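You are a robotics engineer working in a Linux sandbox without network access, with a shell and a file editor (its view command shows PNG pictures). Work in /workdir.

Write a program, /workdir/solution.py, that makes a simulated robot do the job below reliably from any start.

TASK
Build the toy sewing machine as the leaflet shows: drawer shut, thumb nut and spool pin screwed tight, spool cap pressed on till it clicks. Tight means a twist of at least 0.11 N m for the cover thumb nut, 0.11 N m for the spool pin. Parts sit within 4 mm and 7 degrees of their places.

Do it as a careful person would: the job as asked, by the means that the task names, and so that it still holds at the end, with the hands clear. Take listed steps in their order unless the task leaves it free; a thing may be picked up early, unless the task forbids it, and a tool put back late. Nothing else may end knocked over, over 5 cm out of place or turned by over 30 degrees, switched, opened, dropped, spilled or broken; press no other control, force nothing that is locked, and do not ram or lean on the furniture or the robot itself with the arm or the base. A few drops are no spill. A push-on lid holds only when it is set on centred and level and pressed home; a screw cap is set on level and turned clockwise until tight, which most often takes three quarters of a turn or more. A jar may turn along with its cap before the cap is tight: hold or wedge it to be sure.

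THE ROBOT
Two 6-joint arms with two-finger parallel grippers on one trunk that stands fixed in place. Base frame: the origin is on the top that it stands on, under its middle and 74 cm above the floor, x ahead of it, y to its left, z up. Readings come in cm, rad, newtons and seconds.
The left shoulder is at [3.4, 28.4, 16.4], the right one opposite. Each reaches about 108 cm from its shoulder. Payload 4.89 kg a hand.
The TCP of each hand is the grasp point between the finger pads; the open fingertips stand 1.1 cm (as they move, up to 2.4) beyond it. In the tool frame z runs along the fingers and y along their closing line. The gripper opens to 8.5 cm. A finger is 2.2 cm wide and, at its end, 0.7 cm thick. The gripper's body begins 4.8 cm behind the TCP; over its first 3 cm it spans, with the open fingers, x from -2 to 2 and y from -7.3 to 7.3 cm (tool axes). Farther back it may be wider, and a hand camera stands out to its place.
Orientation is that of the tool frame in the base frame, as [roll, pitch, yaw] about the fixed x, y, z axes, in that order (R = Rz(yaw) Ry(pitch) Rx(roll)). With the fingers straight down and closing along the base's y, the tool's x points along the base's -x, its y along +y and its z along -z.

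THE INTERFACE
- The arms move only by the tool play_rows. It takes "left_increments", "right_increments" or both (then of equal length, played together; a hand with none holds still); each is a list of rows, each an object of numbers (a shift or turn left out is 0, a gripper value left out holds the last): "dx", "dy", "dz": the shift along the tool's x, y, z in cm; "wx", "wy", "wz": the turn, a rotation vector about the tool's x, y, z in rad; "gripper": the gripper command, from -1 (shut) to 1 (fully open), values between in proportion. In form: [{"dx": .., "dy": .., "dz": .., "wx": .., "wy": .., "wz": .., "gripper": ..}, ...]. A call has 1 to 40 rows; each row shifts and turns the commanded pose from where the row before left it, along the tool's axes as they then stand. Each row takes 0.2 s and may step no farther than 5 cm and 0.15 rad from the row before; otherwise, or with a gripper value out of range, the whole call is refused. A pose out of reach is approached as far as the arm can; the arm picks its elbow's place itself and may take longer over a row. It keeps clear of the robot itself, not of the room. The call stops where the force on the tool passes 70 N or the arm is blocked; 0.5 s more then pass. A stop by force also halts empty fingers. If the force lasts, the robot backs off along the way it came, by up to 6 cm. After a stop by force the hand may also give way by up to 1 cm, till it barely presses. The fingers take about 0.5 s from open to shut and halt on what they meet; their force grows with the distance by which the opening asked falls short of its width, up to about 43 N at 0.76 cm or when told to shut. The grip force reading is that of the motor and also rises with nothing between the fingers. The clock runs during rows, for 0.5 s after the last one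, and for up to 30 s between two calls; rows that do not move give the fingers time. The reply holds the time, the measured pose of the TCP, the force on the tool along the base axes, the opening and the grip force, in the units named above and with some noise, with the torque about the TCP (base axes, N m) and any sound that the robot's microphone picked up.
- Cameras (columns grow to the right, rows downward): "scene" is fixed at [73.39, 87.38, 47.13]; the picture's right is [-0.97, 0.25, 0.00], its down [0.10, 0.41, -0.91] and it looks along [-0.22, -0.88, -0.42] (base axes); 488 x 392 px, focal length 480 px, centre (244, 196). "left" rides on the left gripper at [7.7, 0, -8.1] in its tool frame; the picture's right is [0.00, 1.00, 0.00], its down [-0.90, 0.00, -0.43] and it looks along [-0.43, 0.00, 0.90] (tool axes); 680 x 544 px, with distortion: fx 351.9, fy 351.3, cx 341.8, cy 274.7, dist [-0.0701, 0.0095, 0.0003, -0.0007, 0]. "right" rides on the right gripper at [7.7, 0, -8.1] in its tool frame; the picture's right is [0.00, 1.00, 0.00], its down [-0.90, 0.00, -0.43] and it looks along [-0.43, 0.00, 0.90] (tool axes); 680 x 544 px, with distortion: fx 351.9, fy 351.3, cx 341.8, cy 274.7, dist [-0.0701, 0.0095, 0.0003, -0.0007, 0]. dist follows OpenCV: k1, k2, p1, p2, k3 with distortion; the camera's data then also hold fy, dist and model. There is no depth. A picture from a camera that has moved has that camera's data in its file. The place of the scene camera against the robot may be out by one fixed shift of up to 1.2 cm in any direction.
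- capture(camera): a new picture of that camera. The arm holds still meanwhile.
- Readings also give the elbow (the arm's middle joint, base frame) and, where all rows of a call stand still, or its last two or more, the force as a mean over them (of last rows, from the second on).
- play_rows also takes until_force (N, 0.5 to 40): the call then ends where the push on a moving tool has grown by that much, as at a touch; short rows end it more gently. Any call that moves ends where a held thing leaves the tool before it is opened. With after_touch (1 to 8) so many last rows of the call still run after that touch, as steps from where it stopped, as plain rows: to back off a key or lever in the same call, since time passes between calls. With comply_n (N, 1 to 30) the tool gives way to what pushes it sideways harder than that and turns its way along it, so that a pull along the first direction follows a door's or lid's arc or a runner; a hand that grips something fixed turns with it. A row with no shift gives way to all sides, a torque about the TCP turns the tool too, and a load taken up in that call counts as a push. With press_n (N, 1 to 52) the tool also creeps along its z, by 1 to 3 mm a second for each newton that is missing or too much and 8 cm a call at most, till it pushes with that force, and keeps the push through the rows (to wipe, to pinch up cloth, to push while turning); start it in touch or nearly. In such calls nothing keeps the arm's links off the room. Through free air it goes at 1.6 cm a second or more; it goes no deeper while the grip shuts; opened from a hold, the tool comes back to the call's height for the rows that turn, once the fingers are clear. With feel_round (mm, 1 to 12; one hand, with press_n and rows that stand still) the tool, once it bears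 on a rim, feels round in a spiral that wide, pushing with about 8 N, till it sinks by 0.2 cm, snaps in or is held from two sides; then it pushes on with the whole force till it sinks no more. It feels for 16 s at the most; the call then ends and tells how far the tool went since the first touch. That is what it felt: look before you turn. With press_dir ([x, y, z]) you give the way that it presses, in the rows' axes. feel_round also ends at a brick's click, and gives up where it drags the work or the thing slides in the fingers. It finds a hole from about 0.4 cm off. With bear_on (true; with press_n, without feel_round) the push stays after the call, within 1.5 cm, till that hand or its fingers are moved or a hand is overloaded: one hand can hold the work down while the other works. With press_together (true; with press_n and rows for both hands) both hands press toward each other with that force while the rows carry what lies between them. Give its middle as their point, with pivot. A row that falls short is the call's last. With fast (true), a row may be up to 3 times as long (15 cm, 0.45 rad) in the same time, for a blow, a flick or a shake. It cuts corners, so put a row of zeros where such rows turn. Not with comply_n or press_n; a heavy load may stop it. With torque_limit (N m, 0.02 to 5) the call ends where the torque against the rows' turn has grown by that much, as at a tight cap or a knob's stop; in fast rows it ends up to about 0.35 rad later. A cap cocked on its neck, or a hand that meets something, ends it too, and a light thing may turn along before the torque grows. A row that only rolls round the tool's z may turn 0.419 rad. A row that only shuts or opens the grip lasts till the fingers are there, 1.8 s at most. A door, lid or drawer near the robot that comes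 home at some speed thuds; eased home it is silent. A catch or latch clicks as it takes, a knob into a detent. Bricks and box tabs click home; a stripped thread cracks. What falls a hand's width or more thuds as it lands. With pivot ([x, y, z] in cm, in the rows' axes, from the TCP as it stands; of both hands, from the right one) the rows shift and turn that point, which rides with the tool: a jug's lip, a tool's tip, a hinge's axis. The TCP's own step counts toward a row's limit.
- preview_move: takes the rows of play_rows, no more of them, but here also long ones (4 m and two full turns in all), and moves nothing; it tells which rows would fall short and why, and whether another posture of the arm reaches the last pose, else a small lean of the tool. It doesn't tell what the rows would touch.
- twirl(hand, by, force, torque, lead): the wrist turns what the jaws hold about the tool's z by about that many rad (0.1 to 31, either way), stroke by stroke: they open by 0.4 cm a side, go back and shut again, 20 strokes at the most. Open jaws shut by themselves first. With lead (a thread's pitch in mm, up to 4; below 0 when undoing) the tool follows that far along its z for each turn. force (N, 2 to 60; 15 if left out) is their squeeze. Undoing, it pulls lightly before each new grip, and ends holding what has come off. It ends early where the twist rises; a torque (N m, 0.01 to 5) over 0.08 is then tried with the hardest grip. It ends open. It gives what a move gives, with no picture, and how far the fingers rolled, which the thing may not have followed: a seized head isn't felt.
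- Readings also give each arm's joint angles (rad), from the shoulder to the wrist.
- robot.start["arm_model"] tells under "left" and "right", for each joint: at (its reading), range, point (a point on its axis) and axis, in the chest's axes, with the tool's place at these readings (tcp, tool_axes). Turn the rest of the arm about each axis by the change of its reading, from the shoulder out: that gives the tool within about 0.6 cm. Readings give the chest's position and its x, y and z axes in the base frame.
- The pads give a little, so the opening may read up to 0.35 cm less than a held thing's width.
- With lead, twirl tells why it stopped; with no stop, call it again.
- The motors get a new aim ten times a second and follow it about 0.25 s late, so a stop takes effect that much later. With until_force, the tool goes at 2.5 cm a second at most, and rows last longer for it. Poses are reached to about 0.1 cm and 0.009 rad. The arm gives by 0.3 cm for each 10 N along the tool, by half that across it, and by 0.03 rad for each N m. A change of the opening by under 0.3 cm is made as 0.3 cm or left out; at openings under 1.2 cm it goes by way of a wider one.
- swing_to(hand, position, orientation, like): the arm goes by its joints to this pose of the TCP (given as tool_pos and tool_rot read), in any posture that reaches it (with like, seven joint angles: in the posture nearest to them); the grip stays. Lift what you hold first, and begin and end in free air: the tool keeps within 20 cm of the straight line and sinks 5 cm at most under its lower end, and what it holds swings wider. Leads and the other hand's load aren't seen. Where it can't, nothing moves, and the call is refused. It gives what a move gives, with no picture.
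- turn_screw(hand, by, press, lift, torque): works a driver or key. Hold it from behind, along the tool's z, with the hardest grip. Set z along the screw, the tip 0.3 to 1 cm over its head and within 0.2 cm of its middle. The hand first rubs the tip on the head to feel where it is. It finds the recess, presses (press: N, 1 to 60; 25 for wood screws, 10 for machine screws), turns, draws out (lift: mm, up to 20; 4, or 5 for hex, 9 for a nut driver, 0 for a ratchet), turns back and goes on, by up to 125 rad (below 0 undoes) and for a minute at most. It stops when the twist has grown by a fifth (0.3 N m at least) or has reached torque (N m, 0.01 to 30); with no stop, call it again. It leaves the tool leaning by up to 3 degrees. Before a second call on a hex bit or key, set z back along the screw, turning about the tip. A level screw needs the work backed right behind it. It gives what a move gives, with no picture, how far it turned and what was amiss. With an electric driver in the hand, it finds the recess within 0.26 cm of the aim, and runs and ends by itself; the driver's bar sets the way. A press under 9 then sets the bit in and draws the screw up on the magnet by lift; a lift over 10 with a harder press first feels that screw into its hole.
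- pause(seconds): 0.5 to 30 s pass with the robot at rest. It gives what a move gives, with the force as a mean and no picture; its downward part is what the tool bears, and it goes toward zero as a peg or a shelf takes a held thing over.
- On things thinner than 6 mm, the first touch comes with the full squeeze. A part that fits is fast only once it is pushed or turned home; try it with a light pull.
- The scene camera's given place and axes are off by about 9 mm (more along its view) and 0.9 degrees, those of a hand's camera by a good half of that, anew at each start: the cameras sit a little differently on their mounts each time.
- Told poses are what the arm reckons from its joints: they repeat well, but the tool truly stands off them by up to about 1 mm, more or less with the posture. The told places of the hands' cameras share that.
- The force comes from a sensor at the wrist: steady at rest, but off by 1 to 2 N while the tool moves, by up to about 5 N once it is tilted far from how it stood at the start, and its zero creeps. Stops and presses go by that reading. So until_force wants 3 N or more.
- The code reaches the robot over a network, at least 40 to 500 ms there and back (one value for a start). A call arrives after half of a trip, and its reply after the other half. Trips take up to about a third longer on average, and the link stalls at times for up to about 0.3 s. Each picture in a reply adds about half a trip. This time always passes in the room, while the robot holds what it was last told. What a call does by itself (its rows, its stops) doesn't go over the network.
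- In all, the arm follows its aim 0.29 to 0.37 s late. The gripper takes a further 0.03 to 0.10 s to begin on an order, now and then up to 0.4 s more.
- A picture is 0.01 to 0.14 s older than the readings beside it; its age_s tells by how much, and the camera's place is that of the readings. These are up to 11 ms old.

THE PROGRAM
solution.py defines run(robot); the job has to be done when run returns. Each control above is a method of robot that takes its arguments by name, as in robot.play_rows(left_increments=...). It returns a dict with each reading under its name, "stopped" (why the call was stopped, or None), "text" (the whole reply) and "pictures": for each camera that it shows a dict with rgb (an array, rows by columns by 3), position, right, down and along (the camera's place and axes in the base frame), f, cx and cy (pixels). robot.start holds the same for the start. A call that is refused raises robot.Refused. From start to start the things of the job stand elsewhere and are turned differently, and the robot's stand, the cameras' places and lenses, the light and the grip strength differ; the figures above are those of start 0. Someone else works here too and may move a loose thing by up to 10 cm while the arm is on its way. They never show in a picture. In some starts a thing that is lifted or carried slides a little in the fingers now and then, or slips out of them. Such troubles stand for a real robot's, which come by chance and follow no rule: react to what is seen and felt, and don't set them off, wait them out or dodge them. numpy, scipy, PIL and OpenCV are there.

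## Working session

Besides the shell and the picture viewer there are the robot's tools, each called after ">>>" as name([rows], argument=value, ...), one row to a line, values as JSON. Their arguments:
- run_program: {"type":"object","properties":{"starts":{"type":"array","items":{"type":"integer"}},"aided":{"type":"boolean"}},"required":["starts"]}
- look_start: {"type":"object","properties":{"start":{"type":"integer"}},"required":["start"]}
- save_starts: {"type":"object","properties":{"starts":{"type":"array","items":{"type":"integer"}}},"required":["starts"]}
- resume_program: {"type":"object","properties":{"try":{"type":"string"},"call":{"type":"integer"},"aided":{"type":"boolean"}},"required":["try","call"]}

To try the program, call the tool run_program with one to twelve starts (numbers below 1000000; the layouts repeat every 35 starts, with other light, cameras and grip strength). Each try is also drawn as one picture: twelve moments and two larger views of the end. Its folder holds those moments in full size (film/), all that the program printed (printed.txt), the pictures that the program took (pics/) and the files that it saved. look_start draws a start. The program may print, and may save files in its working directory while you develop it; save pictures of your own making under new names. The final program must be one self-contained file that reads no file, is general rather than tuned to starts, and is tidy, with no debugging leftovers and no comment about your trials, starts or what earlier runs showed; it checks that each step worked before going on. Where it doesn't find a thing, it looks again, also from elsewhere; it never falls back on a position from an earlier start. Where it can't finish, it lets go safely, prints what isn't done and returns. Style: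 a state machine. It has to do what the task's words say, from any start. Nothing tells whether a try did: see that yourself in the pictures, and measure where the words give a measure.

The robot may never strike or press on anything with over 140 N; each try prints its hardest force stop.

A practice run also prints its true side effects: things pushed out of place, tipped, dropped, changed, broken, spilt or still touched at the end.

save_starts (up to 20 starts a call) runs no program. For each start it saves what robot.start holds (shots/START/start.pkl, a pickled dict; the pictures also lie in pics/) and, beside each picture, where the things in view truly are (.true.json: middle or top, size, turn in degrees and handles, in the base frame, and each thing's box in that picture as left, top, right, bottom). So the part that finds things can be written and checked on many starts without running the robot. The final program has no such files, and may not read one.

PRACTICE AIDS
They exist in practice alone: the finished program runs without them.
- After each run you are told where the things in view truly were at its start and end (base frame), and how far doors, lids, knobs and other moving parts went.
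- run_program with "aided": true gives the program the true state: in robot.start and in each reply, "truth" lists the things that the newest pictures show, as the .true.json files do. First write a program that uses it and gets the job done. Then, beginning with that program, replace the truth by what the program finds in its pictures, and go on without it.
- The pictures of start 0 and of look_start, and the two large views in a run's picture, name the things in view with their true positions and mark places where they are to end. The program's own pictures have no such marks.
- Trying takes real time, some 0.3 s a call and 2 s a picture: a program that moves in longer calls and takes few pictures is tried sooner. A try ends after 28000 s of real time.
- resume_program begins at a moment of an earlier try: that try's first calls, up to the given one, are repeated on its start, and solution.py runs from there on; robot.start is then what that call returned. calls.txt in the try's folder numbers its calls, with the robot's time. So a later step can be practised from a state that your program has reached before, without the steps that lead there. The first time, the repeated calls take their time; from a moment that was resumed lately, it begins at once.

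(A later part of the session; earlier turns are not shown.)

>>> run_program(starts=[3,12,21,22], aided=true)

```text
start 3: the program ran to its end; ended at 394 s after 171 calls; force stops 0; side effects: none; picture: runs/011_start3/film.png
truly, at the start (base frame, cm): toy drawer middle [61.6, -37.4, 2.0], turned -3.0 degrees; toy bobbin middle [52.1, 26.6, 1.6], turned 107.0 degrees; toy needle plate middle [59.5, -25.0, 2.2], turned 90.0 degrees; toy thimble middle [63.0, -5.8, 2.1], turned -67.0 degrees; toy pincushion middle [49.4, 21.3, 2.5], turned -30.0 degrees; toy pillar middle [69.3, 6.0, 2.5], turned 9.0 degrees; tension knob middle [57.4, 26.5, 4.0], turned 90.0 degrees; toy arm middle [30.6, -34.7, 3.5], turned 154.0 degrees; handwheel shaft middle [52.0, -29.9, 4.1], turned 90.0 degrees; top cover middle [45.5, -33.0, 1.7], turned 90.0 degrees; needle bar middle [39.0, 22.4, 6.0], turned 90.0 degrees; presser bar middle [39.0, 27.6, 6.7], turned 90.0 degrees; toy spool middle [67.4, 15.9, 1.5], turned -98.0 degrees; cover thumb nut middle [52.8, 34.1, 1.2], turned 5.0 degrees; spool pin middle [43.7, 21.2, 2.2], turned 103.0 degrees; spool cap middle [54.6, -11.9, 1.7], turned -53.0 degrees
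truly, at the end (base frame, cm): toy drawer middle [61.6, -37.4, 2.0], turned -3.0 degrees; toy bobbin middle [52.1, 26.6, 1.6], turned 107.0 degrees; toy needle plate middle [59.5, -25.0, 2.2], turned 90.0 degrees; toy thimble middle [63.0, -5.8, 2.1], turned -67.0 degrees; toy pincushion middle [49.4, 21.3, 2.5], turned -30.0 degrees; toy pillar middle [69.3, 6.0, 2.5], turned 9.0 degrees; tension knob middle [57.4, 26.5, 4.0], turned 90.0 degrees; toy arm middle [30.6, -34.7, 3.5], turned 154.0 degrees; handwheel shaft middle [52.0, -29.9, 4.1], turned 90.0 degrees; top cover middle [45.5, -33.0, 1.7], turned 90.0 degrees; needle bar middle [39.0, 22.4, 6.0], turned 90.0 degrees; toy spool middle [67.4, 15.9, 1.5], turned -98.0 degrees; cover thumb nut middle [52.8, 34.1, 1.2], turned 5.0 degrees; spool pin middle [43.7, 21.2, 2.2], turned 103.0 degrees; spool cap middle [54.6, -11.9, 1.7], turned -53.0 degrees; toy machine project board middle [49.0, -5.0, 2.6], turned 90.0 degrees
calls 172 cpu 17

start 12: the program ran to its end; ended at 418 s after 179 calls; force stops 0; side effects: none; picture: runs/011_start12/film.png
truly, at the start (base frame, cm): toy drawer middle [57.1, -39.3, 1.7], turned -44.0 degrees; toy bobbin middle [33.4, 24.5, 1.0], turned 91.0 degrees; toy needle plate middle [59.5, -20.0, 2.2], turned 90.0 degrees; toy thimble middle [66.6, -2.4, 0.9], turned 87.0 degrees; toy pincushion middle [54.7, 15.8, 2.5], turned -26.0 degrees; toy pillar middle [50.2, 29.2, 4.9], turned -57.0 degrees; tension knob middle [57.4, 31.5, 4.0], turned 90.0 degrees; toy arm middle [38.0, -29.5, 4.6], turned 87.0 degrees; handwheel shaft middle [52.0, -24.9, 4.1], turned 90.0 degrees; top cover middle [45.5, -28.0, 1.7], turned 90.0 degrees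; needle bar middle [39.0, 27.4, 6.0], turned 90.0 degrees; presser bar middle [39.0, 32.6, 6.7], turned 90.0 degrees; toy spool middle [56.6, -12.6, 3.2], turned -44.0 degrees; cover thumb nut middle [42.8, 34.2, 1.7], turned 167.0 degrees; spool pin middle [63.3, 36.1, 2.2], turned -101.0 degrees; spool cap middle [59.5, 7.1, 1.7], turned 78.0 degrees
truly, at the end (base frame, cm): toy drawer middle [57.1, -39.3, 1.7], turned -44.0 degrees; toy bobbin middle [33.4, 24.5, 1.0], turned 91.0 degrees; toy needle plate middle [59.5, -20.0, 2.2], turned 90.0 degrees; toy thimble middle [66.6, -2.4, 0.9], turned 87.0 degrees; toy pincushion middle [54.7, 15.8, 2.5], turned -26.0 degrees; toy pillar middle [50.2, 29.2, 4.9], turned -57.0 degrees; tension knob middle [57.4, 31.5, 4.0], turned 90.0 degrees; toy arm middle [38.0, -29.5, 4.6], turned 87.0 degrees; handwheel shaft middle [52.0, -24.9, 4.1], turned 90.0 degrees; top cover middle [45.5, -28.0, 1.7], turned 90.0 degrees; needle bar middle [39.0, 27.4, 6.0], turned 90.0 degrees; presser bar middle [39.0, 32.6, 6.7], turned 90.0 degrees; toy spool middle [56.6, -12.6, 3.2], turned -44.0 degrees; cover thumb nut middle [42.8, 34.2, 1.7], turned 167.0 degrees; spool pin middle [63.3, 36.1, 2.2], turned -101.0 degrees; spool cap middle [59.5, 7.1, 1.7], turned 78.0 degrees
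calls 180 cpu 19

start 21: the program ran to its end; ended at 425 s after 172 calls; force stops 0; side effects: none; picture: runs/011_start21/film.png
truly, at the start (base frame, cm): toy drawer middle [60.2, -23.5, 2.0], turned -154.0 degrees; toy bobbin middle [38.4, 29.5, 1.6], turned 154.0 degrees; toy needle plate middle [59.5, -10.0, 2.2], turned 90.0 degrees; toy thimble middle [61.5, 37.9, 2.1], turned -97.0 degrees; toy pincushion middle [66.1, 32.9, 1.6], turned -92.0 degrees; toy pillar middle [63.0, 14.9, 4.9], turned 118.0 degrees; tension knob middle [57.4, 41.5, 4.0], turned 90.0 degrees; toy arm middle [38.5, -15.6, 4.6], turned 90.0 degrees; handwheel shaft middle [52.0, -14.9, 4.1], turned 90.0 degrees; top cover middle [45.5, -18.0, 1.7], turned 90.0 degrees; needle bar middle [39.0, 37.4, 6.0], turned 90.0 degrees; presser bar middle [39.0, 42.6, 6.7], turned 90.0 degrees; toy spool middle [57.3, 51.2, 1.5], turned -8.0 degrees; cover thumb nut middle [42.8, 45.1, 1.7], turned -53.0 degrees; spool pin middle [39.3, 33.2, 2.2], turned -119.0 degrees; spool cap middle [60.4, 0.6, 1.7], turned -108.0 degrees
truly, at the end (base frame, cm): toy drawer middle [60.2, -23.5, 2.0], turned -154.0 degrees; toy bobbin middle [38.4, 29.5, 1.6], turned 154.0 degrees; toy needle plate middle [59.5, -10.0, 2.2], turned 90.0 degrees; toy thimble middle [61.5, 37.9, 2.1], turned -97.0 degrees; toy pincushion middle [66.1, 32.9, 1.6], turned -92.0 degrees; toy pillar middle [63.0, 14.9, 4.9], turned 118.0 degrees; tension knob middle [57.4, 41.5, 4.0], turned 90.0 degrees; toy arm middle [38.5, -15.6, 4.6], turned 90.0 degrees; handwheel shaft middle [52.0, -14.9, 4.1], turned 90.0 degrees; top cover middle [45.5, -18.0, 1.7], turned 90.0 degrees; needle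 bar middle [39.0, 37.4, 6.0], turned 90.0 degrees; presser bar middle [39.0, 42.6, 6.7], turned 90.0 degrees; toy spool middle [57.3, 51.2, 1.5], turned -8.0 degrees; cover thumb nut middle [42.8, 45.1, 1.7], turned -53.0 degrees; spool pin middle [39.3, 33.2, 2.2], turned -119.0 degrees; spool cap middle [60.4, 0.6, 1.7], turned -108.0 degrees
calls 173 cpu 20

start 22: the program ran to its end; ended at 460 s after 180 calls; force stops 0; side effects: none; picture: runs/011_start22/film.png
truly, at the start (base frame, cm): toy drawer middle [63.7, -12.2, 2.0], turned -106.0 degrees; toy bobbin middle [36.9, 32.2, 1.6], turned 169.0 degrees; toy needle plate middle [59.5, -25.0, 2.2], turned 90.0 degrees; toy thimble middle [41.2, 31.1, 2.1], turned -7.0 degrees; toy pincushion middle [60.8, 12.6, 2.5], turned 64.0 degrees; toy pillar middle [48.5, 11.3, 4.9], turned 130.0 degrees; tension knob middle [57.4, 26.5, 4.0], turned 90.0 degrees; toy arm middle [43.7, -30.0, 3.9], turned 85.0 degrees; handwheel shaft middle [61.5, -37.1, 2.2], turned -10.0 degrees; top cover middle [30.5, -37.5, 0.7], turned -96.0 degrees; needle bar middle [39.0, 22.4, 6.0], turned 90.0 degrees; presser bar middle [39.0, 27.6, 6.7], turned 90.0 degrees; toy spool middle [53.6, 21.0, 3.2], turned -6.0 degrees; cover thumb nut middle [64.5, 26.0, 1.2], turned -108.0 degrees; spool pin middle [60.5, 6.8, 2.3], turned -26.0 degrees; spool cap middle [54.6, -8.3, 1.7], turned -73.0 degrees
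truly, at the end (base frame, cm): toy drawer middle [63.7, -12.2, 2.0], turned -106.0 degrees; toy bobbin middle [36.9, 32.2, 1.6], turned 169.0 degrees; toy needle plate middle [59.5, -25.0, 2.2], turned 90.0 degrees; toy thimble middle [41.2, 31.1, 2.1], turned -7.0 degrees; toy pincushion middle [60.8, 12.6, 2.5], turned 64.0 degrees; toy pillar middle [48.5, 11.3, 4.9], turned 130.0 degrees; tension knob middle [57.4, 26.5, 4.0], turned 90.0 degrees; toy arm middle [43.7, -30.0, 3.9], turned 85.0 degrees; handwheel shaft middle [61.5, -37.1, 2.2], turned -10.0 degrees; top cover middle [30.5, -37.5, 0.7], turned -96.0 degrees; needle bar middle [39.0, 22.4, 6.0], turned 90.0 degrees; presser bar middle [39.0, 27.6, 6.7], turned 90.0 degrees; toy spool middle [53.6, 21.0, 3.2], turned -6.0 degrees; cover thumb nut middle [64.5, 26.0, 1.2], turned -108.0 degrees; spool pin middle [60.5, 6.8, 2.3], turned -26.0 degrees; spool cap middle [54.6, -8.3, 1.7], turned -73.0 degrees
calls 181 cpu 19
```

```bash
cd /workdir && cat dev/src/20_kit.py dev/src/30_vision.py
```

```text
# ------------------------------------------------------------------- the kit

# A paint's tint (log red/green, log green/blue) at its palest and its deepest, and its scatter.
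TINTS = {
    'mat': ((0, 0), (0.05, 0.08), 0.04), 'wood': ((0.04, 0.12), (0.42, 0.66), 0.07),
    'pink': ((0.09, -0.09), (0.5, -0.01), 0.06), 'red': ((0.58, 0.04), (1.5, 0.08), 0.15),
    'brass': ((0.12, 0.4), (0.55, 1.5), 0.13), 'brown': ((0.25, 0.15), (0.72, 0.58), 0.09),
    'cream': ((-0.02, -0.06), (0.14, 0.2), 0.05), 'steel': ((0, -0.09), (0.18, 0.2), 0.07),
    'blue': ((-0.09, -0.3), (-0.35, -0.8), 0.12), 'yellow': ((0.05, 0.38), (0.28, 1.25), 0.09),
    'dark': ((0, 0), (0.3, 0.3), 0.3)}
PAINTS = list(TINTS)

# The base's x points to its drawer side, its y to the pillar's end.
BASE = Shape(
    Box((-6, 6), (-11, 11), (0, 1.8), 'wood'),
    Box((-6, 6), (-11, -9.35), (1.8, 3.2), 'wood'),
    Box((-6, 6), (-4.65, 11), (1.8, 3.2), 'wood'),
    Box((0.2, 6), (-2.05, 3.05), (0.5, 2.7)),
    peg(0, -7, 0.25, 1.8, 3.1, 'steel', 0.08),
    peg(0, -10.1, 0.3, 3.2, 4.0, 'steel', 0.1),
    peg(0, -3.9, 0.3, 3.2, 4.0, 'steel', 0.1),
    peg(-4.1, 0.5, 0.4, 3.2, 4.1, 'wood', 0.1),
    peg(4.3, 0.5, 0.6, 3.2, 4.8, 'wood', 0.1),
    peg(0.8, 8.3, 0.4, 3.2, 4.0, 'wood', 0.1),
    peg(-1, 6, 0.3, 3.2, 15.5, 'steel', 0.08), step=0.5)

MAT = Shape(Box((-14.5, 14.5), (-38, 38), (0, 1), 'mat'),
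            Seam([(-14, -37.5, 1), (14, -37.5, 1), (14, 37.5, 1), (-14, 37.5, 1)], EZ), step=1.5)
HOLDERS = Shape(
    Box((1.8, 4.2), (-30, -29), (1, 3.7), 'wood'), Box((1.8, 4.2), (-21.3, -20.3), (1, 3.7), 'wood'),
    *[Box(x, y, (3.7, 4.3), 'wood') for x in ((1.8, 2.53), (3.47, 4.2)) for y in ((-30, -29), (-21.3, -20.3))],
    Box((-12.3, -8.7), (-23.5, -19.5), (1, 2.95), 'wood'), Box((9, 12), (-22.5, -17.5), (1, 1.7), 'wood'),
    Box((6.3, 8.4), (29.9, 33.1), (1, 5.2), 'wood'), Box((-11.3, -8.7), (25.8, 34.2), (1, 3.95), 'wood'),
    step=0.5)
LEAFLET = Shape(Box((-0.3, 0), (-21, 21), (0, 29.7), 'cream'), step=1.5)
LEAFLET_LEAN = pose((0, 0, 0.5), rot(-EY * np.pi / 6))

SHAPES = {
    'bobbin': Shape(Turned([
        (0, 0, 'dark'), (0.3, 0, 'steel'), (1.0, 0, 'steel'), (1.0, 0.15, 'steel'), (0.93, 0.15, 'red'),
        (0.93, 1.05, 'steel'), (1.0, 1.05, 'steel'), (1.0, 1.2, 'steel'), (0.3, 1.2, 'dark'),
        (0, 1.2, '')]), step=0.22),
    'drawer': Shape(
        Box((-2.45, 2.45), (0, 2), (-5.8, 0), 'brown'),
        Box((-2.15, 2.15), (0.3, 2), (-5.5, -0.3)),
        Turned([(0, 0, 'brass'), (0.33, 0, 'brass'), (0.33, 0.7, 'brass'), (0.65, 0.7, 'brass'),
                (0.65, 1.55, 'brass'), (0.5, 1.7, 'brass'), (0, 1.7, '')], (0, 1)), step=0.35),
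    'plate': Shape(
        Box((-2.4, 2.4), (-3.8, 3.8), (0, 0.9), 'steel'),
        *[Hole((0, y, z), way, 0.36) for y in (-3.1, 3.1) for z, way in ((0, -EZ), (0.9, EZ))], step=0.4),
    'pincushion': Shape(Turned([
        (0, 0, 'dark'), (0.46, 0, 'wood'), (1.6, 0, 'wood'), (1.6, 1.4, 'red'), (1.45, 1.42, 'red'),
        (1.62, 2.05, 'red'), (1.35, 2.6, 'red'), (0.8, 2.92, 'red'), (0, 3, '')])),
    'thimble': Shape(Turned([
        (0, 0, 'dark'), (0.67, 0, 'brass'), (0.95, 0, 'brass'), (0.95, 0.25, 'brass'), (0.9, 0.27, 'brass'),
        (0.88, 1.8, 'brass'), (0.72, 2.08, 'brass'), (0.4, 2.2, 'brass'), (0, 2.2, '')]), step=0.22),
    'pillar': Shape(
        Box((-2.1, 2.1), (-2.5, 2.5), (0, 7), 'pink'),
        peg(0.8, 1.3, 0.4, 7, 7.8, 'wood', 0.1),
        Hole((-1, -1, 7), EZ, 0.36), Hole((-1, -1, 0), -EZ, 0.36), Hole((0.8, 1.3, 0), -EZ, 0.46),
        Hole((2.1, 0, 3.5), EX, 0.46), step=0.4),
    'knob': Shape(Turned([
        (0, -1.5, 'wood'), (0.4, -1.5, 'wood'), (0.4, 0, 'cream'), (1.4, 0, 'cream'), (1.4, 1.0, 'cream'),
        (0.9, 1.2, 'cream'), (0.85, 1.38, 'cream'), (0.5, 1.38, 'brass'), (0, 1.5, '')]), step=0.25),
    'arm': Shape(
        Box((-2.1, 2.1), (-9.5, -4.5), (-2, 4), 'pink'),
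        Box((-2.1, 2.1), (-4.5, 9.5), (0, 2.6), 'pink'),
        Box((0.34, 1.26), (-2.9, 9.5), (1.4, 2.6)),
        Box((0, 1.6), (1.95, 3.0), (1.1, 2.6)),
        peg(-1, -0.5, 0.3, 2.6, 5.1, 'steel', 0.08),
        Hole((-1, 6, 2.6), EZ, 0.36), Hole((-1, 6, 0), -EZ, 0.36), Hole((0.8, 8.3, 0), -EZ, 0.46),
        *[Hole((x, y, z), way, 0.36) for x, y in ((-0.7, -5.75), (0.7, -8.05))
          for z, way in ((-2, -EZ), (4, EZ))], step=0.45),
    'shaft': Shape(Turned([
        (0, -12.6, 'steel'), (0.4, -12.6, 'steel'), (0.4, -7.65, 'brass'), (0.7, -7.65, 'brass'),
        (0.7, -6.85, 'brass'), (0.4, -6.85, 'steel'), (0.4, 0, 'red'), (2.6, 0, 'red'), (2.8, 0.15, 'red'),
        (2.8, 1.25, 'red'), (2.5, 1.4, 'red'), (0, 1.4, '')]), step=0.35),
    'cover': Shape(
        Box((-2.1, 2.1), (-7, 7), (0, 1.4), 'cream'),
        *[Hole((-1, y, z), way, 0.36) for y in (-3, 3.5) for z, way in ((0, -EZ), (1.4, EZ))], step=0.45),
    'pin': Shape(Turned([
        (0, 0, 'dark'), (0.33, 0, 'brown'), (1.25, 0, 'brown'), (1.25, 2.1, 'brown'), (0.3, 2.1, 'steel'),
        (0.3, 6.7, 'steel'), (0.25, 6.75, 'steel'), (0.25, 7.4, 'steel'), (0, 7.4, '')]), step=0.25),
    'nut': Shape(Turned([
        (0, 0, 'dark'), (0.33, 0, 'brass'), (1.2, 0, 'brass'), (1.2, 1.4, 'brass'), (0.33, 1.4, 'dark'),
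        (0, 1.4, '')]), step=0.25),
    'needle bar': Shape(Turned([
        (0, -8.4, 'steel'), (0.3, -8.4, 'steel'), (0.3, 0, 'blue'), (0.7, 0, 'blue'), (0.7, 1.25, 'blue'),
        (0.45, 1.48, 'blue'), (0, 1.5, '')]), step=0.25),
    'presser bar': Shape(Turned([
        (0, -9.8, 'steel'), (0.3, -9.8, 'steel'), (0.3, 0, 'yellow'), (0.7, 0, 'yellow'),
        (0.7, 1.25, 'yellow'), (0.45, 1.48, 'yellow'), (0, 1.5, '')]), step=0.25),
    'spool': Shape(Turned([
        (0, 0, 'dark'), (0.36, 0, 'red'), (1.2, 0, 'wood'), (1.5, 0, 'wood'), (1.5, 0.35, 'wood'),
        (1.42, 0.35, 'red'), (1.42, 4.05, 'wood'), (1.5, 4.05, 'wood'), (1.5, 4.4, 'wood'), (1.2, 4.4, 'red'),
        (0.36, 4.4, 'dark'), (0, 4.4, '')])),
    'cap': Shape(Turned([
        (0, 0, 'dark'), (0.3, 0, 'cream'), (0.9, 0, 'cream'), (0.9, 1.1, 'cream'), (0.62, 1.4, 'cream'),
        (0, 1.4, '')]), step=0.2),
}


HALF_TURN_X, HALF_TURN_Y, HALF_TURN_Z = rot(np.pi * np.eye(3))
SQUARE_TURNS = Rotation.create_group('O').as_matrix()
FORWARD = np.array([EY, EZ, EX]).T


@dataclass
class Part:
    """A part of the kit and its place in the machine."""
    name: str
    seat: np.ndarray            # its pose on the base
    paint: str                  # the paint to look for
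    heart: np.ndarray           # the middle of its thickest portion
    girth: float                # about half the width of that portion
    round: bool = True          # whether it is alike all round its z
    twins: tuple = ()           # turns about its middle that change nothing
    home: np.ndarray = None     # its pose in its holder on the mat

    def __post_init__(self):
        self.shape, self.heart = SHAPES[self.name], np.array(self.heart, float)
        self.twins = pose(self.heart, [np.eye(3), *self.twins]) @ pose(-self.heart)
        turned = pose(self.heart, SQUARE_TURNS) @ pose(-self.heart)
        overlap = (self.shape.distance(put(turned, self.shape.skin[::5])) < 0.55).mean(1)
        self.lookalikes = self.distinct(turned[overlap > 0.7], 24)

    def apart(self, one, others):
        """How far poses of the part lie from one, and by what angle."""
        rel = (inv(one) @ others)[..., None, :, :] @ self.twins
        cosine = rel[..., 2, 2] if self.round else (np.trace(rel, axis1=-2, axis2=-1) - 2) / 2
        centre = self.shape.centre[None]
        return norm(put(rel, centre) - centre)[..., 0, 0], np.arccos(np.clip(cosine.max(-1), -1, 1))

    def distinct(self, poses, count):
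        """The first few poses that differ from each other."""
        kept = []
        while len(poses) and len(kept) < count:
            kept.append(poses[0])
            shift, angle = self.apart(poses[0], poses)
            poses = poses[shift + angle * self.shape.reach > 0.6]
        return np.array(kept)


PARTS = {part.name: part for part in (
    Part('bobbin', pose((0, -7, 1.8)), 'any', (0, 0, 0.6), 1.0, twins=[HALF_TURN_X]),
    Part('drawer', pose((6, 0.5, 0.55), FORWARD), 'brown', (0, 1, -2.9), 2.4, round=False),
    Part('plate', pose((0, -7, 3.2)), 'steel', (0, 0, 0.45), 2.6, round=False,
         twins=[HALF_TURN_X, HALF_TURN_Y, HALF_TURN_Z], home=pose((10.5, -20, 1.7))),
    Part('pincushion', pose((-4.1, 0.5, 3.2)), 'red', (0, 0, 1.7), 1.5),
    Part('thimble', pose((4.3, 0.5, 3.2)), 'brass', (0, 0, 1.1), 1.0),
    Part('pillar', pose((0, 7, 3.2)), 'pink', (0, 0, 3.5), 2.4, round=False),
    Part('knob', pose((2.1, 7, 6.7), FORWARD), 'cream', (0, 0, 0.6), 1.1, home=pose((8.4, 31.5, 4), FORWARD)),
    Part('arm', pose((0, 0, 10.2)), 'pink', (0, 0, 1.0), 3.0, round=False, home=pose((-10.5, -25.6, 3))),
    Part('shaft', pose((0.8, 9.75, 12), swing(EZ, EY)), 'red', (0, 0, 0.7), 1.8,
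         home=pose((3, -19.3, 4.1), swing(EZ, EY))),
    Part('cover', pose((0, 2.5, 12.8)), 'cream', (0, 0, 0.7), 2.6, round=False, home=pose((-3.5, -28, 1))),
    Part('nut', pose((-1, -0.5, 14.2)), 'brass', (0, 0, 0.7), 1.1, twins=[HALF_TURN_X]),
    Part('pin', pose((-1, 6, 14.2)), 'brown', (0, 0, 1.05), 1.2),
    Part('needle bar', pose((0.7, -8.05, 14.2)), 'blue', (0, 0, 0.75), 0.7, home=pose((-10, 27.4, 9.45))),
    Part('presser bar', pose((-0.7, -5.75, 14.2)), 'yellow', (0, 0, 0.75), 0.7, home=pose((-10, 32.6, 10.85))),
    Part('spool', pose((-1, 6, 16.3)), 'red', (0, 0, 2.2), 1.6, twins=[HALF_TURN_X]),
    Part('cap', pose((-1, 6, 20.7)), 'cream', (0, 0, 0.7), 0.9))}


# ------------------------------------------------------------ fitting by edges

# How far a fit may shift a thing along the room's axes and turn it about them.
FREE = (1, 1, 1, 0.4, 0.4, 0.4)
LEVEL = (1, 1, 0.01, 1e-4, 1e-4, 0.1)


class View:
    """A hand camera's picture, with the hands that may be in the way."""

    def __init__(self, picture, mount, grey, screens):
        self.rgb, self.mount, self.grey, self.screens = picture['rgb'], mount, grey, screens
        axes = Rotation.from_matrix(np.array([picture[k] for k in ('right', 'down', 'along')]).T).as_matrix()
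        self.told = pose(picture['position'], axes)
        self.trim = np.zeros(6)
        self.focal = np.array([picture['f'], picture.get('fy', picture['f'])])
        self.middle = np.array([picture['cx'], picture['cy']])
        self.lens = picture.get('dist', np.zeros(5))
        smooth = cv2.GaussianBlur(self.rgb.astype(np.float32), (0, 0), 0.7)
        gx, gy = (cv2.Sobel(smooth, -1, a, 1 - a, scale=1 / 8) for a in (1, 0))
        tensor = np.dstack([dot(gx, gx), dot(gx, gy), dot(gy, gy)])
        self.tensor = tensor / np.float32(1.5 + 4 * np.median(tensor[..., 0] + tensor[..., 2]))
        self.colours = None

    @property
    def pose(self):
        """The told pose, set right for the camera's mount and for this posture."""
        return nudged(self.told @ pose(self.mount[:3], rot(self.mount[3:])), self.trim)

    def project(self, points):
        """Pixels of points, and which of them lie in the picture."""
        camera = self.pose
        local = (points - camera[:3, 3]) @ camera[:3, :3]
        depth = np.maximum(local[..., 2], 1e-3)
        x, y = local[..., 0] / depth, local[..., 1] / depth
        k1, k2, p1, p2, k3 = self.lens
        rr = np.minimum(x * x + y * y, 2.5)
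        gain = 1 + rr * (k1 + rr * (k2 + rr * k3)) + 2 * (p1 * y + p2 * x)
        pixels = np.stack([x * gain + p2 * rr, y * gain + p1 * rr], -1) * self.focal + self.middle
        height, width = self.rgb.shape[:2]
        u, v = pixels[..., 0], pixels[..., 1]
        return pixels, (depth > 2) & (rr < 2.5) & (u > 3) & (v > 3) & (u < width - 4) & (v < height - 4)

    def sees(self, points, others=()):
        """Which points are in the picture and not behind a hand or one of the others."""
        seen = self.project(points)[1]
        eye = self.pose[:3, 3]
        if not seen.any():
            return seen
        centre = points[seen].mean(0)
        reach, way = norm(points[seen] - centre).max(), unit(eye - centre)
        for body, grown in [(b, -0.06) for b in others] + [(b, 0.04) for b in self.screens]:
            rel = body.centre - centre
            if norm(rel - way * max(rel @ way, 0)) < reach + body.shape.reach:
                seen[seen] = ~body.hides(points[seen], eye, grown)
        return seen


def sample(image, pixels):
    """Values of an image of up to four channels between its pixels."""
    flat = pixels.reshape(-1, 2).astype(np.float32)
    padded = np.pad(flat, ((0, -len(flat) % 256 + 256), (0, 0))).reshape(-1, 256, 2)
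    values = cv2.remap(image, padded, None, cv2.INTER_LINEAR, borderMode=cv2.BORDER_REPLICATE)
    return values.reshape(-1, *image.shape[2:])[:len(flat)].reshape(*pixels.shape[:-1], *image.shape[2:])


@dataclass
class Matches:
    """Model edge points and the picture's nearest edges."""
    guess: np.ndarray     # which pose the point belongs to
    sample: np.ndarray    # which of the model's samples it is
    point: np.ndarray
    slope: np.ndarray     # pixels across the edge for each cm that the point moves
    offset: np.ndarray    # pixels to the edge found
    clear: np.ndarray     # how distinct that edge is, 0 to 1
    profile: np.ndarray   # the same for each pixel of the line searched

    def support(self, blur=0.9):
        return self.clear * np.exp(-0.5 * (self.offset / blur) ** 2)

    def rows(self, origin):
        return np.hstack([self.slope, np.cross(self.point - origin, self.slope)])


def match_edges(view, shape, poses, radius, others=(), most=None):
    camera = view.pose
    eyes = np.einsum('hji,hj->hi', poses[:, :3, :3], camera[:3, 3] - poses[:, :3, 3])
    guess, which, point, tangent = shape.outline(eyes, most)
    point = np.einsum('nij,nj->ni', poses[guess, :3, :3], point) + poses[guess, :3, 3]
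    tangent = np.einsum('nij,nj->ni', poses[guess, :3, :3], tangent)
    across = np.cross(tangent, unit(point - camera[:3, 3]))
    keep = (norm(across) > 0.25) & view.sees(point, others)
    guess, which, point, tangent, across = (a[keep] for a in (guess, which, point, tangent, unit(across)))
    pixel, ahead, aside = view.project(np.array([point, point + 0.01 * tangent, point + 0.01 * across]))[0]
    along = unit(ahead - pixel)
    normal = along[:, ::-1] * [1, -1]
    steps = np.arange(-radius - 1, radius + 2)
    tensor = sample(view.tensor, pixel[:, None] + normal[:, None] * steps[:, None])
    nx, ny = normal.T.astype(np.float32)[..., None]
    power = tensor[..., 0] * nx * nx + 2 * tensor[..., 1] * nx * ny + tensor[..., 2] * ny * ny
    power = np.maximum(power, 1e-6)
    clear = (power / (1 + power + 6 * (tensor[..., 0] + tensor[..., 2] - power)))[:, 1:-1]
    clear *= (power[:, 1:-1] >= power[:, :-2]) & (power[:, 1:-1] > power[:, 2:])
    best = np.argmax(clear * power[:, 1:-1] ** 0.1 * np.exp(-(steps[1:-1] / radius) ** 2), 1)
    n = np.arange(len(best))
    a, b, c = (np.log(power[n, best + i]) for i in range(3))
    offset = steps[best + 1] + np.clip(0.5 * (c - a) / np.maximum(2 * b - a - c, 1e-6), -0.5, 0.5)
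    slope = across * dot(aside - pixel, normal)[:, None] / 0.01
    return Matches(guess, which, point, slope, offset, clear[n, best], clear)


def weights(matches, radius):
    return matches.clear ** 2 / (1 + (matches.offset / (0.35 * radius)) ** 2)


def hunt(shape, poses, views, others=(), reach=0.5):
    """Move guesses that may be out by some reach to where most of their edges meet one."""
    dice, out = np.random.default_rng(0), poses @ pose(shape.centre)
    nearest = min(norm(view.pose[:3, 3] - out[0, :3, 3]) for view in views)
    radius = int(np.clip(2.4 * reach * views[0].focal[0] / nearest, 6, 30))
    found = [match_edges(view, shape, poses, radius, others, 400 // len(views)) for view in views]
    guess, profile = (np.concatenate([getattr(f, key) for f in found]) for key in ('guess', 'profile'))
    rows = np.vstack([f.rows(out[f.guess, :3, 3]) for f in found]).astype(np.float32)
    give = reach * np.repeat([1, 1 / max(shape.reach, 2.5)], 3)
    best = np.zeros((len(poses), 8, 6))
    for size in (1, 0.6, 0.35, 0.2, 0.1):
        bell = 0.5 * (np.arange(-8, 9)[None] / (0.8 + 0.15 * size * radius)) ** 2
        soft = np.exp(ndimage.grey_dilation(np.log(np.pad(profile, ((0, 1), (3, 3))) + 1e-3), structure=-bell))
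        for g in range(len(poses)):
            own = np.nonzero(guess == g)[0]
            tried = np.vstack([best[g], np.repeat(best[g], 30, 0) + dice.normal(0, size, (240, 6)) * give])
            at = np.clip(np.float32(tried) @ rows[own].T + (radius + 3.5), 0, 2 * radius + 6).astype(int)
            best[g] = tried[np.argsort(-soft[own, at].sum(1), kind='stable')[:8]]
    return nudged(out, best[:, 0]) @ pose(-shape.centre)


def refine(shape, poses, views, others=(), radii=(6, 4, 3, 2, 2), give=FREE):
    """Fit several guesses at a shape's pose, each by itself.

    Gives the poses, the share of their edges that the pictures bear out, and
    how many edge points were in view.
    """
    poses = poses @ pose(shape.centre)
    back, count = pose(-shape.centre), len(poses)
    for radius in radii:
        normal = np.tile(np.diag(np.array(give) ** -2.0) * radius ** 2, (count, 1, 1))
        pull = np.zeros((count, 6))
        for view in views:
            found = match_edges(view, shape, poses @ back, radius, others, 80 if count > 6 else None)
            rows = found.rows(poses[found.guess, :3, 3])
            share = (found.guess == np.arange(count)[:, None]) * weights(found, radius)
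            normal += (share @ (rows[:, :, None] * rows[:, None]).reshape(-1, 36)).reshape(-1, 6, 6)
            pull += share @ (rows * found.offset[:, None])
        poses = nudged(poses, np.linalg.solve(normal, pull[..., None])[..., 0])
    return (poses @ back, *edge_support(shape, poses @ back, views, others))


def edge_support(shape, poses, views, others=(), blur=0.9):
    total, seen = np.zeros((2, len(poses)))
    for view in views:
        found = match_edges(view, shape, poses, int(2 * blur + 1), others)
        total += np.bincount(found.guess, found.support(blur), len(poses))
        seen += np.bincount(found.guess, minlength=len(poses))
    return total / (seen + 5), seen


def adjust(groups, views, others=(), radii=(4, 3, 2, 2), mounts=()):
    """Fit bodies and cameras to each other.

    A group is (bodies that move as one, how far they may: shift and turn along
    the room's axes).  Each view may give a little, as the arm's true posture
    does, and the given camera mounts are set right as well.
    """
    give = [g for _, g in groups] + [[0.04] * 3 + [0.0008] * 3] * len(views)
    give += [[0.4] * 3 + [0.01] * 3] * len(mounts)
    stiffness = np.ravel(give) ** -2.0
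    state = [np.zeros(6) for _ in groups] + [v.trim for v in views] + list(mounts)
    everything = [b for bodies, _ in groups for b in bodies] + list(others)
    for radius in radii:
        normal, pull = np.diag(stiffness), -stiffness * np.ravel(state)
        for (g, (bodies, _)), (v, view) in itertools.product(enumerate(groups), enumerate(views)):
            camera = view.pose
            for body in bodies:
                found = match_edges(view, body.shape, body.pose[None], radius,
                                    [b for b in everything if b is not body])
                by_camera = -found.rows(camera[:3, 3])
                blocks = {g: found.rows(bodies[0].centre), len(groups) + v: by_camera}
                for m, mount in enumerate(mounts, len(groups) + len(views)):
                    if mount is view.mount:
                        blocks[m] = (by_camera.reshape(-1, 3) @ camera[:3, :3]).reshape(-1, 6)
                rows = np.hstack(list(blocks.values()))
                slots = np.concatenate([6 * b + np.arange(6) for b in blocks])
                weighted = rows.T * weights(found, radius) / (0.6 * radius) ** 2
                normal[np.ix_(slots, slots)] += weighted @ rows
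                pull[slots] += weighted @ found.offset
        steps = np.linalg.solve(normal, pull).reshape(-1, 6)
        for value, step in zip(state, steps):
            value += step
        for (bodies, _), step in zip(groups, steps):
            pivot = pose(bodies[0].centre)
            for body in bodies:
                body.pose = nudged(pivot, step) @ inv(pivot) @ body.pose
    return np.sqrt(np.diag(np.linalg.inv(normal))).reshape(-1, 6)[:len(groups)]
```

```bash
cd /workdir && cat dev/src/40_hand.py dev/src/60_room.py
```

```text
# ------------------------------------------------------------ hands and arms

HANDS = ('left', 'right')
OPEN = 8.5
CAMERA_PLACE, CAMERA_LEAN = np.array([7.7, 0, -8.1]), 0.445
DOWN = np.diag([-1.0, 1, -1])


def finger_tip(gap):
    """How far the fingertips stand beyond the TCP at an opening."""
    return np.sqrt(5.75 ** 2 - (gap / 2 - 0.57) ** 2) - 3.3


def pad_boxes(gap):
    tip = finger_tip(gap)
    return [Box((-1.1, 1.1), (s * gap / 2, s * (gap / 2 + 0.75)), (tip - 3.75, tip), 'dark') for s in (-1, 1)]


def hand_shape(gap):
    return _hand_shape(round(float(gap) * 20) / 20)


@functools.lru_cache(None)
def _hand_shape(gap):
    tip, face = finger_tip(gap), gap / 2
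    links = [(0.75, face + 0.7, face + 1.35, tip - 3.8, tip - 0.6), (0.75, face, face + 2.0, tip - 4.3, tip - 3.6),
             (1.4, face + 0.2, face + 3.1, tip - 6.5, tip - 4.3), (1.4, 2.5, 5.8 + 0.33 * face, -9.6, tip - 6.5)]
    for t in (0, 0.25, 0.5, 0.75):
        y, z = (1 - t) * np.array([face + 0.75, tip - 4.45]) + t * np.array([1.32, -7.75])
        links.append((1.95, y - 0.6, y + 0.6, z - 0.9, z + 0.6))
    boxes = [Box((-x, x), (s * y0, s * y1), (z0, z1), 'dark') for x, y0, y1, z0, z1 in links for s in (-1, 1)]
    return Shape(*pad_boxes(gap), *boxes,
                 Box((-2, 2), (-3.8, 3.8), (-8.2, -6.2), 'dark'), peg(0, 0, 3.85, -16, -7.9, 'dark'),
                 Box((-5.9, -3), (-1.9, 1.9), (-12.2, -7.8), 'dark'),
                 Box((3, 7), (-0.8, 0.8), (-12.6, -9.4), 'dark'),
                 Box((6.4, 10.2), (-1.6, 1.6), (-11.3, -7.5), 'dark'), step=0.55)


def thinned(points, cell):
    """About one of the points in each cell of that size, the outermost."""
    points = points[np.argsort(-norm(points - points.mean(0)))]
    return points[np.unique(np.floor(points / cell), axis=0, return_index=True)[1]]


@functools.lru_cache(None)
def hand_probes(shape):
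    """Points on a hand and how much room each wants beyond itself."""
    skin, tip = shape.skin, shape.hi[2]
    low, high = skin[:, 2] > tip - 0.01, skin[:, 2] < tip - 6.6
    groups = [(np.unique(skin[low], axis=0), 0), (thinned(skin[~low & ~high], 0.7), 0.15),
              (thinned(skin[high], 1.5), 0.7)]
    return np.vstack([np.c_[points, np.full(len(points), margin)] for points, margin in groups])


def hand_balls(gap):
    """Balls that enclose a hand beyond its arm's own: centres and radii."""
    sides = [(0, s * y, z, r) for s in (-1, 1)
             for y, z, r in ((4, -7.5, 3.6), (gap / 2 + 1, -3.5, 2.6), (gap / 2 + 0.4, 0, 2.2))]
    return np.array([(8.3, 0, -9.4, 3), (5, 0, -11, 2), (-4.2, 0, -10, 3.1), *sides])


class Arm:
    """Joint angles and the room that an arm takes, for its elbow-up posture."""

    RADII = np.repeat([5.7, 6.3, 4.6, 4.4, 4.2, 4.2], [10, 3, 10, 4, 4, 5])

    def __init__(self, model, chest):
        self.side = np.sign(model['point'][0][1])
        self.mirror = np.array([1, self.side, 1])
        points = (np.array(model['point']) + chest) * self.mirror
        across = np.array([np.sin(model['at'][0]), np.cos(model['at'][0]), 0])
        self.foot = points[0]
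        self.offsets = (points[[1, 3, 5]] - self.foot) @ across
        self.upper = norm(np.cross(points[3] - points[1], across))
        self.fore = norm(points[4] - points[3])
        reach = (np.array(model['tcp']) + chest) * self.mirror - points[5]
        self.hand = abs(reach @ (model['axis'][6] * self.mirror))
        self.wrist = np.sqrt(reach @ reach - self.hand ** 2)
        self.limits = np.array(model['range'])[[0, 1, 3, 4, 5, 6]] + [0.06, -0.06]
        self.limits[2] = 0.35, 2.6
        self.limits[3] = -0.2, 3.1
        self.limits[4] = 0.3, np.pi - 0.3

    def posture(self, tools):
        """For tool poses: joint angles, centres of the arm's balls, and which can be reached."""
        x, z = tools[:, :3, 0] * self.mirror, tools[:, :3, 2] * self.mirror
        flange = tools[:, :3, 3] * self.mirror - self.hand * z - self.foot
        away = np.hypot(flange[:, 0], flange[:, 1])
        pan = np.arcsin(np.clip(self.offsets[2] / away, -1, 1)) - np.arctan2(flange[:, 1], flange[:, 0])
        out, across = np.c_[np.cos(pan), -np.sin(pan), 0 * pan], np.c_[np.sin(pan), np.cos(pan), 0 * pan]
        link = unit(np.cross(z, across))
        wrist = flange - self.wrist * link
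        far, high = dot(wrist, out), wrist[:, 2]
        cosine = (far ** 2 + high ** 2 - self.upper ** 2 - self.fore ** 2) / (2 * self.upper * self.fore)
        bend = np.arccos(np.clip(cosine, -1, 1))
        lean = np.arctan2(far, high) - np.arctan2(self.fore * np.sin(bend), self.upper + self.fore * np.cos(bend))
        joints = np.c_[pan, lean, bend, lean + bend + np.arctan2(link[:, 2], dot(link, out)),
                       np.arccos(np.clip(-dot(z, across), -1, 1)),
                       np.arctan2(dot(np.cross(link, x), z), -dot(link, x))]
        elbow = self.upper * (out * np.sin(lean)[:, None] + EZ * np.cos(lean)[:, None])
        inner, outer, last = (across * offset for offset in self.offsets)
        links = [(inner, inner + elbow, 10), (1.1 * inner + elbow, outer + elbow, 3),
                 (outer + elbow, wrist - last + outer, 10), (wrist - 1.1 * last, wrist, 4),
                 (wrist - 2 * link, flange, 4), (flange - 2 * z, flange + 10 * z, 5)]
        balls = np.concatenate([np.linspace(a, b, n, axis=1) for a, b, n in links], 1)
        fits = ((joints > self.limits[:, 0]) & (joints < self.limits[:, 1])).all(1) & (away > 16)
        gaps = norm(balls[:, :8, None] - balls[:, None, 26:]) - self.RADII[:8, None] - self.RADII[26:]
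        return joints, (balls + self.foot) * self.mirror, fits & (gaps.min((1, 2)) > 1.0)

    def between(self, start, end, step=4.5):
        """Tool poses, a row apart, that lead from start to end inside the wrist's range."""
        ends = np.array([start, end])
        joints = self.posture(ends)[0]
        leans = rotvec([swing(-EZ, tool[:3, 2]) for tool in ends])
        level = rot(-leans) @ ends[:, :3, :3] @ DOWN
        yaws = np.arctan2(level[:, 1, 0], level[:, 0, 0])
        yaws += 2 * np.pi * np.round((self.side * (joints[:, 5] - joints[:, 0]) - yaws) / (2 * np.pi))
        count = 1 + int(norm(end[:3, 3] - start[:3, 3]) / step)
        while True:
            place, lean, yaw = (np.linspace(*a, count + 1) for a in (ends[:, :3, 3], leans, yaws[:, None] * EZ))
            axes = rot(lean) @ rot(yaw) @ DOWN
            if norm(rotvec(inv(axes[:-1]) @ axes[1:])).max() < min(0.14, 0.1 * step):
                return pose(place, axes)[1:]
            count += 1


class Rig:
    """The robot's controls, in terms of poses and openings."""

    def __init__(self, robot):
        self.robot, self.reading = robot, robot.start
        self.arms = {h: Arm(robot.start['arm_model'][h], robot.start['chest position']) for h in HANDS}
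        self.mounts = {h: np.zeros(6) for h in HANDS}
        self.greys = {h: np.ones(3, np.float32) for h in HANDS}

    def tool(self, hand):
        turn = Rotation.from_euler('xyz', self.reading[f'{hand}_tool_rot'])
        return pose(self.reading[f'{hand}_tool_pos'], turn.as_matrix())

    def gap(self, hand):
        return min(max(self.reading[f'{hand}_finger_gap'], 0), OPEN)

    def force(self, hand):
        return np.array(self.reading.get(f'{hand}_mean force', self.reading[f'{hand}_wrist_force']))

    def body(self, hand):
        return Body(hand_shape(self.gap(hand)), self.tool(hand))

    def call(self, control, **arguments):
        self.reading = getattr(self.robot, control)(**arguments)
        return self.reading['stopped']

    def follow(self, hand, tools, still=0, gap=None, **options):
        """Lead a hand through tool poses.  Gives why it stopped, or None."""
        tools = np.array([self.tool(hand), *tools])
        rows = [dict(zip(('dx', 'dy', 'dz', 'wx', 'wy', 'wz'), map(float, [*s[:3, 3], *rotvec(s[:3, :3])])))
                for s in inv(tools[:-1]) @ tools[1:]] + [{} for _ in range(still)]
        if gap is not None:
            rows[0]['gripper'] = float(np.clip(2 * gap / OPEN - 1, -1, 1))
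        for first in range(0, len(rows), 40):
            if self.call('play_rows', **{f'{hand}_increments': rows[first:first + 40]}, **options):
                break
        return self.reading['stopped']

    def look(self, hand):
        picture = self.robot.capture(camera=hand)['pictures'][hand]
        return View(picture, self.mounts[hand], self.greys[hand], [self.body(h) for h in HANDS])


# ------------------------------------------------------------- ways and views

class Trouble(Exception):
    """A step did not go as planned."""


def other(hand):
    return HANDS[1 - HANDS.index(hand)]


def stance(hand, x, y, z, yaw=0.0, lean=0.0):
    """A tool pose given for the left hand; the right hand takes its mirror image."""
    side = 1 if hand == 'left' else -1
    return pose([x, side * y, z], rot(-lean * EY) @ rot(side * yaw * EZ) @ DOWN)


class Room:
    """What stands where, and how the hands get about without touching it."""

    AMPLE = 2.0
    PARKED = (40, 31, 52)

    def __init__(self, rig):
        self.rig, self.bodies = rig, {}
        self.loads = {}     # hand: (name, its pose in the tool)

    def without(self, *names):
        """The bodies but the named ones, with each load where its hand now has it."""
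        for hand, (name, held) in self.loads.items():
            self.bodies[name].pose = self.rig.tool(hand) @ held
        return [body for name, body in self.bodies.items() if name not in names]

    def clearance(self, points, margins, bodies):
        """For each set of points, the room that it leaves to the table and the bodies."""
        room = np.minimum((points[..., 2] - margins).min(1), self.AMPLE)
        limit = self.AMPLE + np.max(margins)
        lo, hi = points.min(1) - limit, points.max(1) + limit
        for body in bodies:
            corners = put(body.pose, grid(*zip(body.shape.lo, body.shape.hi)))
            near = ((lo < corners.max(0)) & (hi > corners.min(0))).all(1) & (room > -1)
            if near.any():
                room[near] = np.minimum(room[near], (body.distance(points[near], limit) - margins).min(1))
        return room

    def hand_room(self, tools, gap, bodies):
        probes = hand_probes(hand_shape(gap))
        return np.concatenate([self.clearance(put(some, probes[:, :3]), probes[:, 3], bodies)
                               for some in np.array_split(tools, 1 + len(tools) // 200)])

    def balls(self, hand, tools):
        joints, centres, fits = self.rig.arms[hand].posture(tools)
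        extra = hand_balls(self.rig.gap(hand))
        return joints, np.hstack([centres, put(tools, extra[:, :3])]), np.r_[Arm.RADII, extra[:, 3]], fits

    def arm_room(self, hand, tools, bodies, beside=None):
        """The room that the arm leaves to the bodies and to the other arm, and its joint angles."""
        joints, centres, radii, fits = self.balls(hand, tools)
        room = self.clearance(centres[:, :len(Arm.RADII)], Arm.RADII, bodies)
        beside = self.rig.tool(other(hand)) if beside is None else beside
        _, far_centres, far_radii, _ = self.balls(other(hand), beside[None])
        for centre, radius in zip(far_centres[0], far_radii):
            room = np.minimum(room, (norm(centres - centre) - radii).min(1) - radius - 1.5)
        return np.where(fits, room, -9), joints

    def way_room(self, hand, tools):
        """The room along a way for the arm, the hand and what it holds."""
        name, held = self.loads.get(hand, (None, None))
        bodies = self.without(name)
        arm, joints = self.arm_room(hand, tools, bodies)
        arm[1:][np.abs(np.diff(joints, axis=0)).max(1) > 0.6] = -9
        rooms = [arm, self.hand_room(tools, self.rig.gap(hand), bodies)]
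        if name:
            rooms.append(self.clearance(put(tools @ held, thinned(SHAPES[name].skin, 0.6)), 0.1, bodies))
        return np.array(rooms)

    def detours(self, start, end):
        """Lists of corners from start to end, the plainest first."""
        def raised(tool, height):
            return shifted(tool, EZ * max(height - tool[2, 3], 0))

        yield [end]
        top = max(start[2, 3], end[2, 3])
        for height in top + np.array([0, 3, 6, 10, 15, 21, 28]):
            yield [raised(start, height), raised(end, height), end]
        dice = np.random.default_rng(0)
        for _ in range(25):
            place = (start[:3, 3] + end[:3, 3]) / 2 * EY + dice.uniform([42, -15, 22], [62, 15, 42])
            heights = np.minimum(np.array([start[2, 3], end[2, 3]]) + dice.uniform(3, 30, 2), place[2])
            yield [raised(start, heights[0]), pose(place, start[:3, :3]), pose(place, end[:3, :3]),
                   raised(end, heights[1]), end]

    def route(self, hand, end, least):
        """Corners of a clear way to a tool pose, or None."""
        arm, start = self.rig.arms[hand], self.rig.tool(hand)
        ends = np.array([start, end])
        at_ends = np.hstack([self.way_room(hand, tool[None]) for tool in ends])
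        if at_ends[0, 1] < min(0, at_ends[0, 0]):
            return None
        best = least, None
        for corners in self.detours(start, end):
            tools = np.vstack([arm.between(a, b, 1.5) for a, b in itertools.pairwise([start, *corners])])
            away = norm(tools[:, None, :3, 3] - ends[:, :3, 3])
            wanted = np.minimum((at_ends[:, None] - 0.15 + 0.3 * np.maximum(away - 5, 0)).min(-1), 1.3)
            room = self.way_room(hand, tools)
            worst = room[room < wanted].min(initial=self.AMPLE)
            if worst > best[0]:
                best = worst, corners
            if worst == self.AMPLE:
                break
        return best[1]

    def go(self, hand, end, still=2, alone=True):
        """Take a hand to a pose by a clear way; alone, the other hand makes way if need be."""
        corners = self.route(hand, end, 1.0 if alone else 0.3)
        if corners is None and alone:
            self.park(other(hand))
            corners = self.route(hand, end, 0.1)
        if corners is None:
            raise Trouble(f'no clear way for the {hand} hand')
        rows = []
        for a, b in itertools.pairwise([self.rig.tool(hand), *corners]):
            if norm(twist_between(a, b)) > 1e-4:
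                rows += [*self.rig.arms[hand].between(a, b, 3.0 if hand in self.loads else 4.5), b]
        stopped = self.rig.follow(hand, rows, still=still)
        if stopped or norm(twist_between(self.rig.tool(hand), end) * np.repeat([1, 15], 3)) > 1.2:
            raise Trouble(f'the {hand} hand fell short: {stopped}')

    def park(self, hand):
        parked = stance(hand, *self.PARKED)
        if norm(twist_between(self.rig.tool(hand), parked)) > 1:
            self.go(hand, parked, still=0, alone=False)

    def viewpoints(self, hand, points, eyes, away, rise, beside=None):
        """Tool poses that show points well and from another side than eyes did, with their worth.

        Away and rise are the spans of the camera's distance and of its angle above the level.
        """
        dice, count, target = np.random.default_rng(len(eyes)), 3000, points.mean(0)
        up, around = dice.uniform(*rise, count), dice.uniform(0, 2 * np.pi, count)
        side = np.c_[np.cos(up) * np.cos(around), np.cos(up) * np.sin(around), np.sin(up)]
        far = dice.uniform(*away, count)
        lean = np.cross(side, EZ) * dice.uniform(-1.1, 0.2, (count, 1)) + dice.normal(0, 0.15, (count, 3)) * [1, 1, 0]
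        axes = rot(lean) @ rot(dice.uniform(-np.pi, np.pi, (count, 1)) * EZ) @ DOWN
        tools = pose(target + side * far[:, None], axes) @ pose(-CAMERA_PLACE)
        local = put(inv(tools @ pose(CAMERA_PLACE, rot(-EY * CAMERA_LEAN))), points)
        high, wide = local[..., 0] / np.abs(local[..., 2]), np.abs(local[..., 1] / local[..., 2])
        framed = (local[..., 2] > 0) & (high < 0.68) & (wide < 0.85) & (high > np.where(wide < 0.3, -0.5, -0.1))
        worth = 2 * framed.mean(1) - 0.5 * dot(lean, lean) - 0.5 * np.log(far / away[0])
        if len(eyes):
            worth -= np.max(side @ unit(np.array(eyes) - target).T, 1).clip(0, 1) ** 2
        bodies = self.without()
        pick = np.argsort(-worth)[:600]
        room, joints = self.arm_room(hand, tools[pick], bodies, beside)
        turn = np.abs(joints - self.rig.arms[hand].posture(self.rig.tool(hand)[None])[0])
        worth[pick] -= 9 * (room < 1.2) + 0.04 * turn.sum(1)
        pick = pick[np.argsort(-worth[pick])[:100]]
        worth[pick] -= 9 * (self.hand_room(tools[pick], self.rig.gap(hand), bodies) < 1.5)
        sights = np.repeat(target + side[pick] * far[pick, None], len(points), 0), np.tile(points, (len(pick), 1))
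        seen = framed[pick].ravel()
        for body in bodies + [self.rig.body(other(hand))] * (beside is None):
            outside = np.tile(body.distance(points, 1) > 0.1, len(pick))
            seen &= ~(outside & body.shape.hides(*(put(inv(body.pose), p) for p in sights[::-1]), 0.1))
        worth[pick] += 2 * (seen.reshape(len(pick), -1) * 1.0 - framed[pick]).mean(1)
        return [(worth[i], hand, tools[i]) for i in pick[np.argsort(-worth[pick])[:4]] if worth[i] > -3]

    def look(self, points, eyes=(), hands=HANDS, away=(15, 24), rise=(0.6, 1.25), alone=True):
        """Take a picture of points.  Unless alone, the other hand stays where it is."""
        choices = [choice for hand in hands for choice in self.viewpoints(
            hand, points, eyes, away, rise, stance(other(hand), *self.PARKED) if alone else None)]
        for _, hand, tool in sorted(choices, key=lambda choice: -choice[0]):
            try:
                self.go(hand, tool, alone=alone)
            except Trouble as trouble:
                dbg('look:', trouble)
                continue
            return [self.rig.look(hand)]
        return []
```

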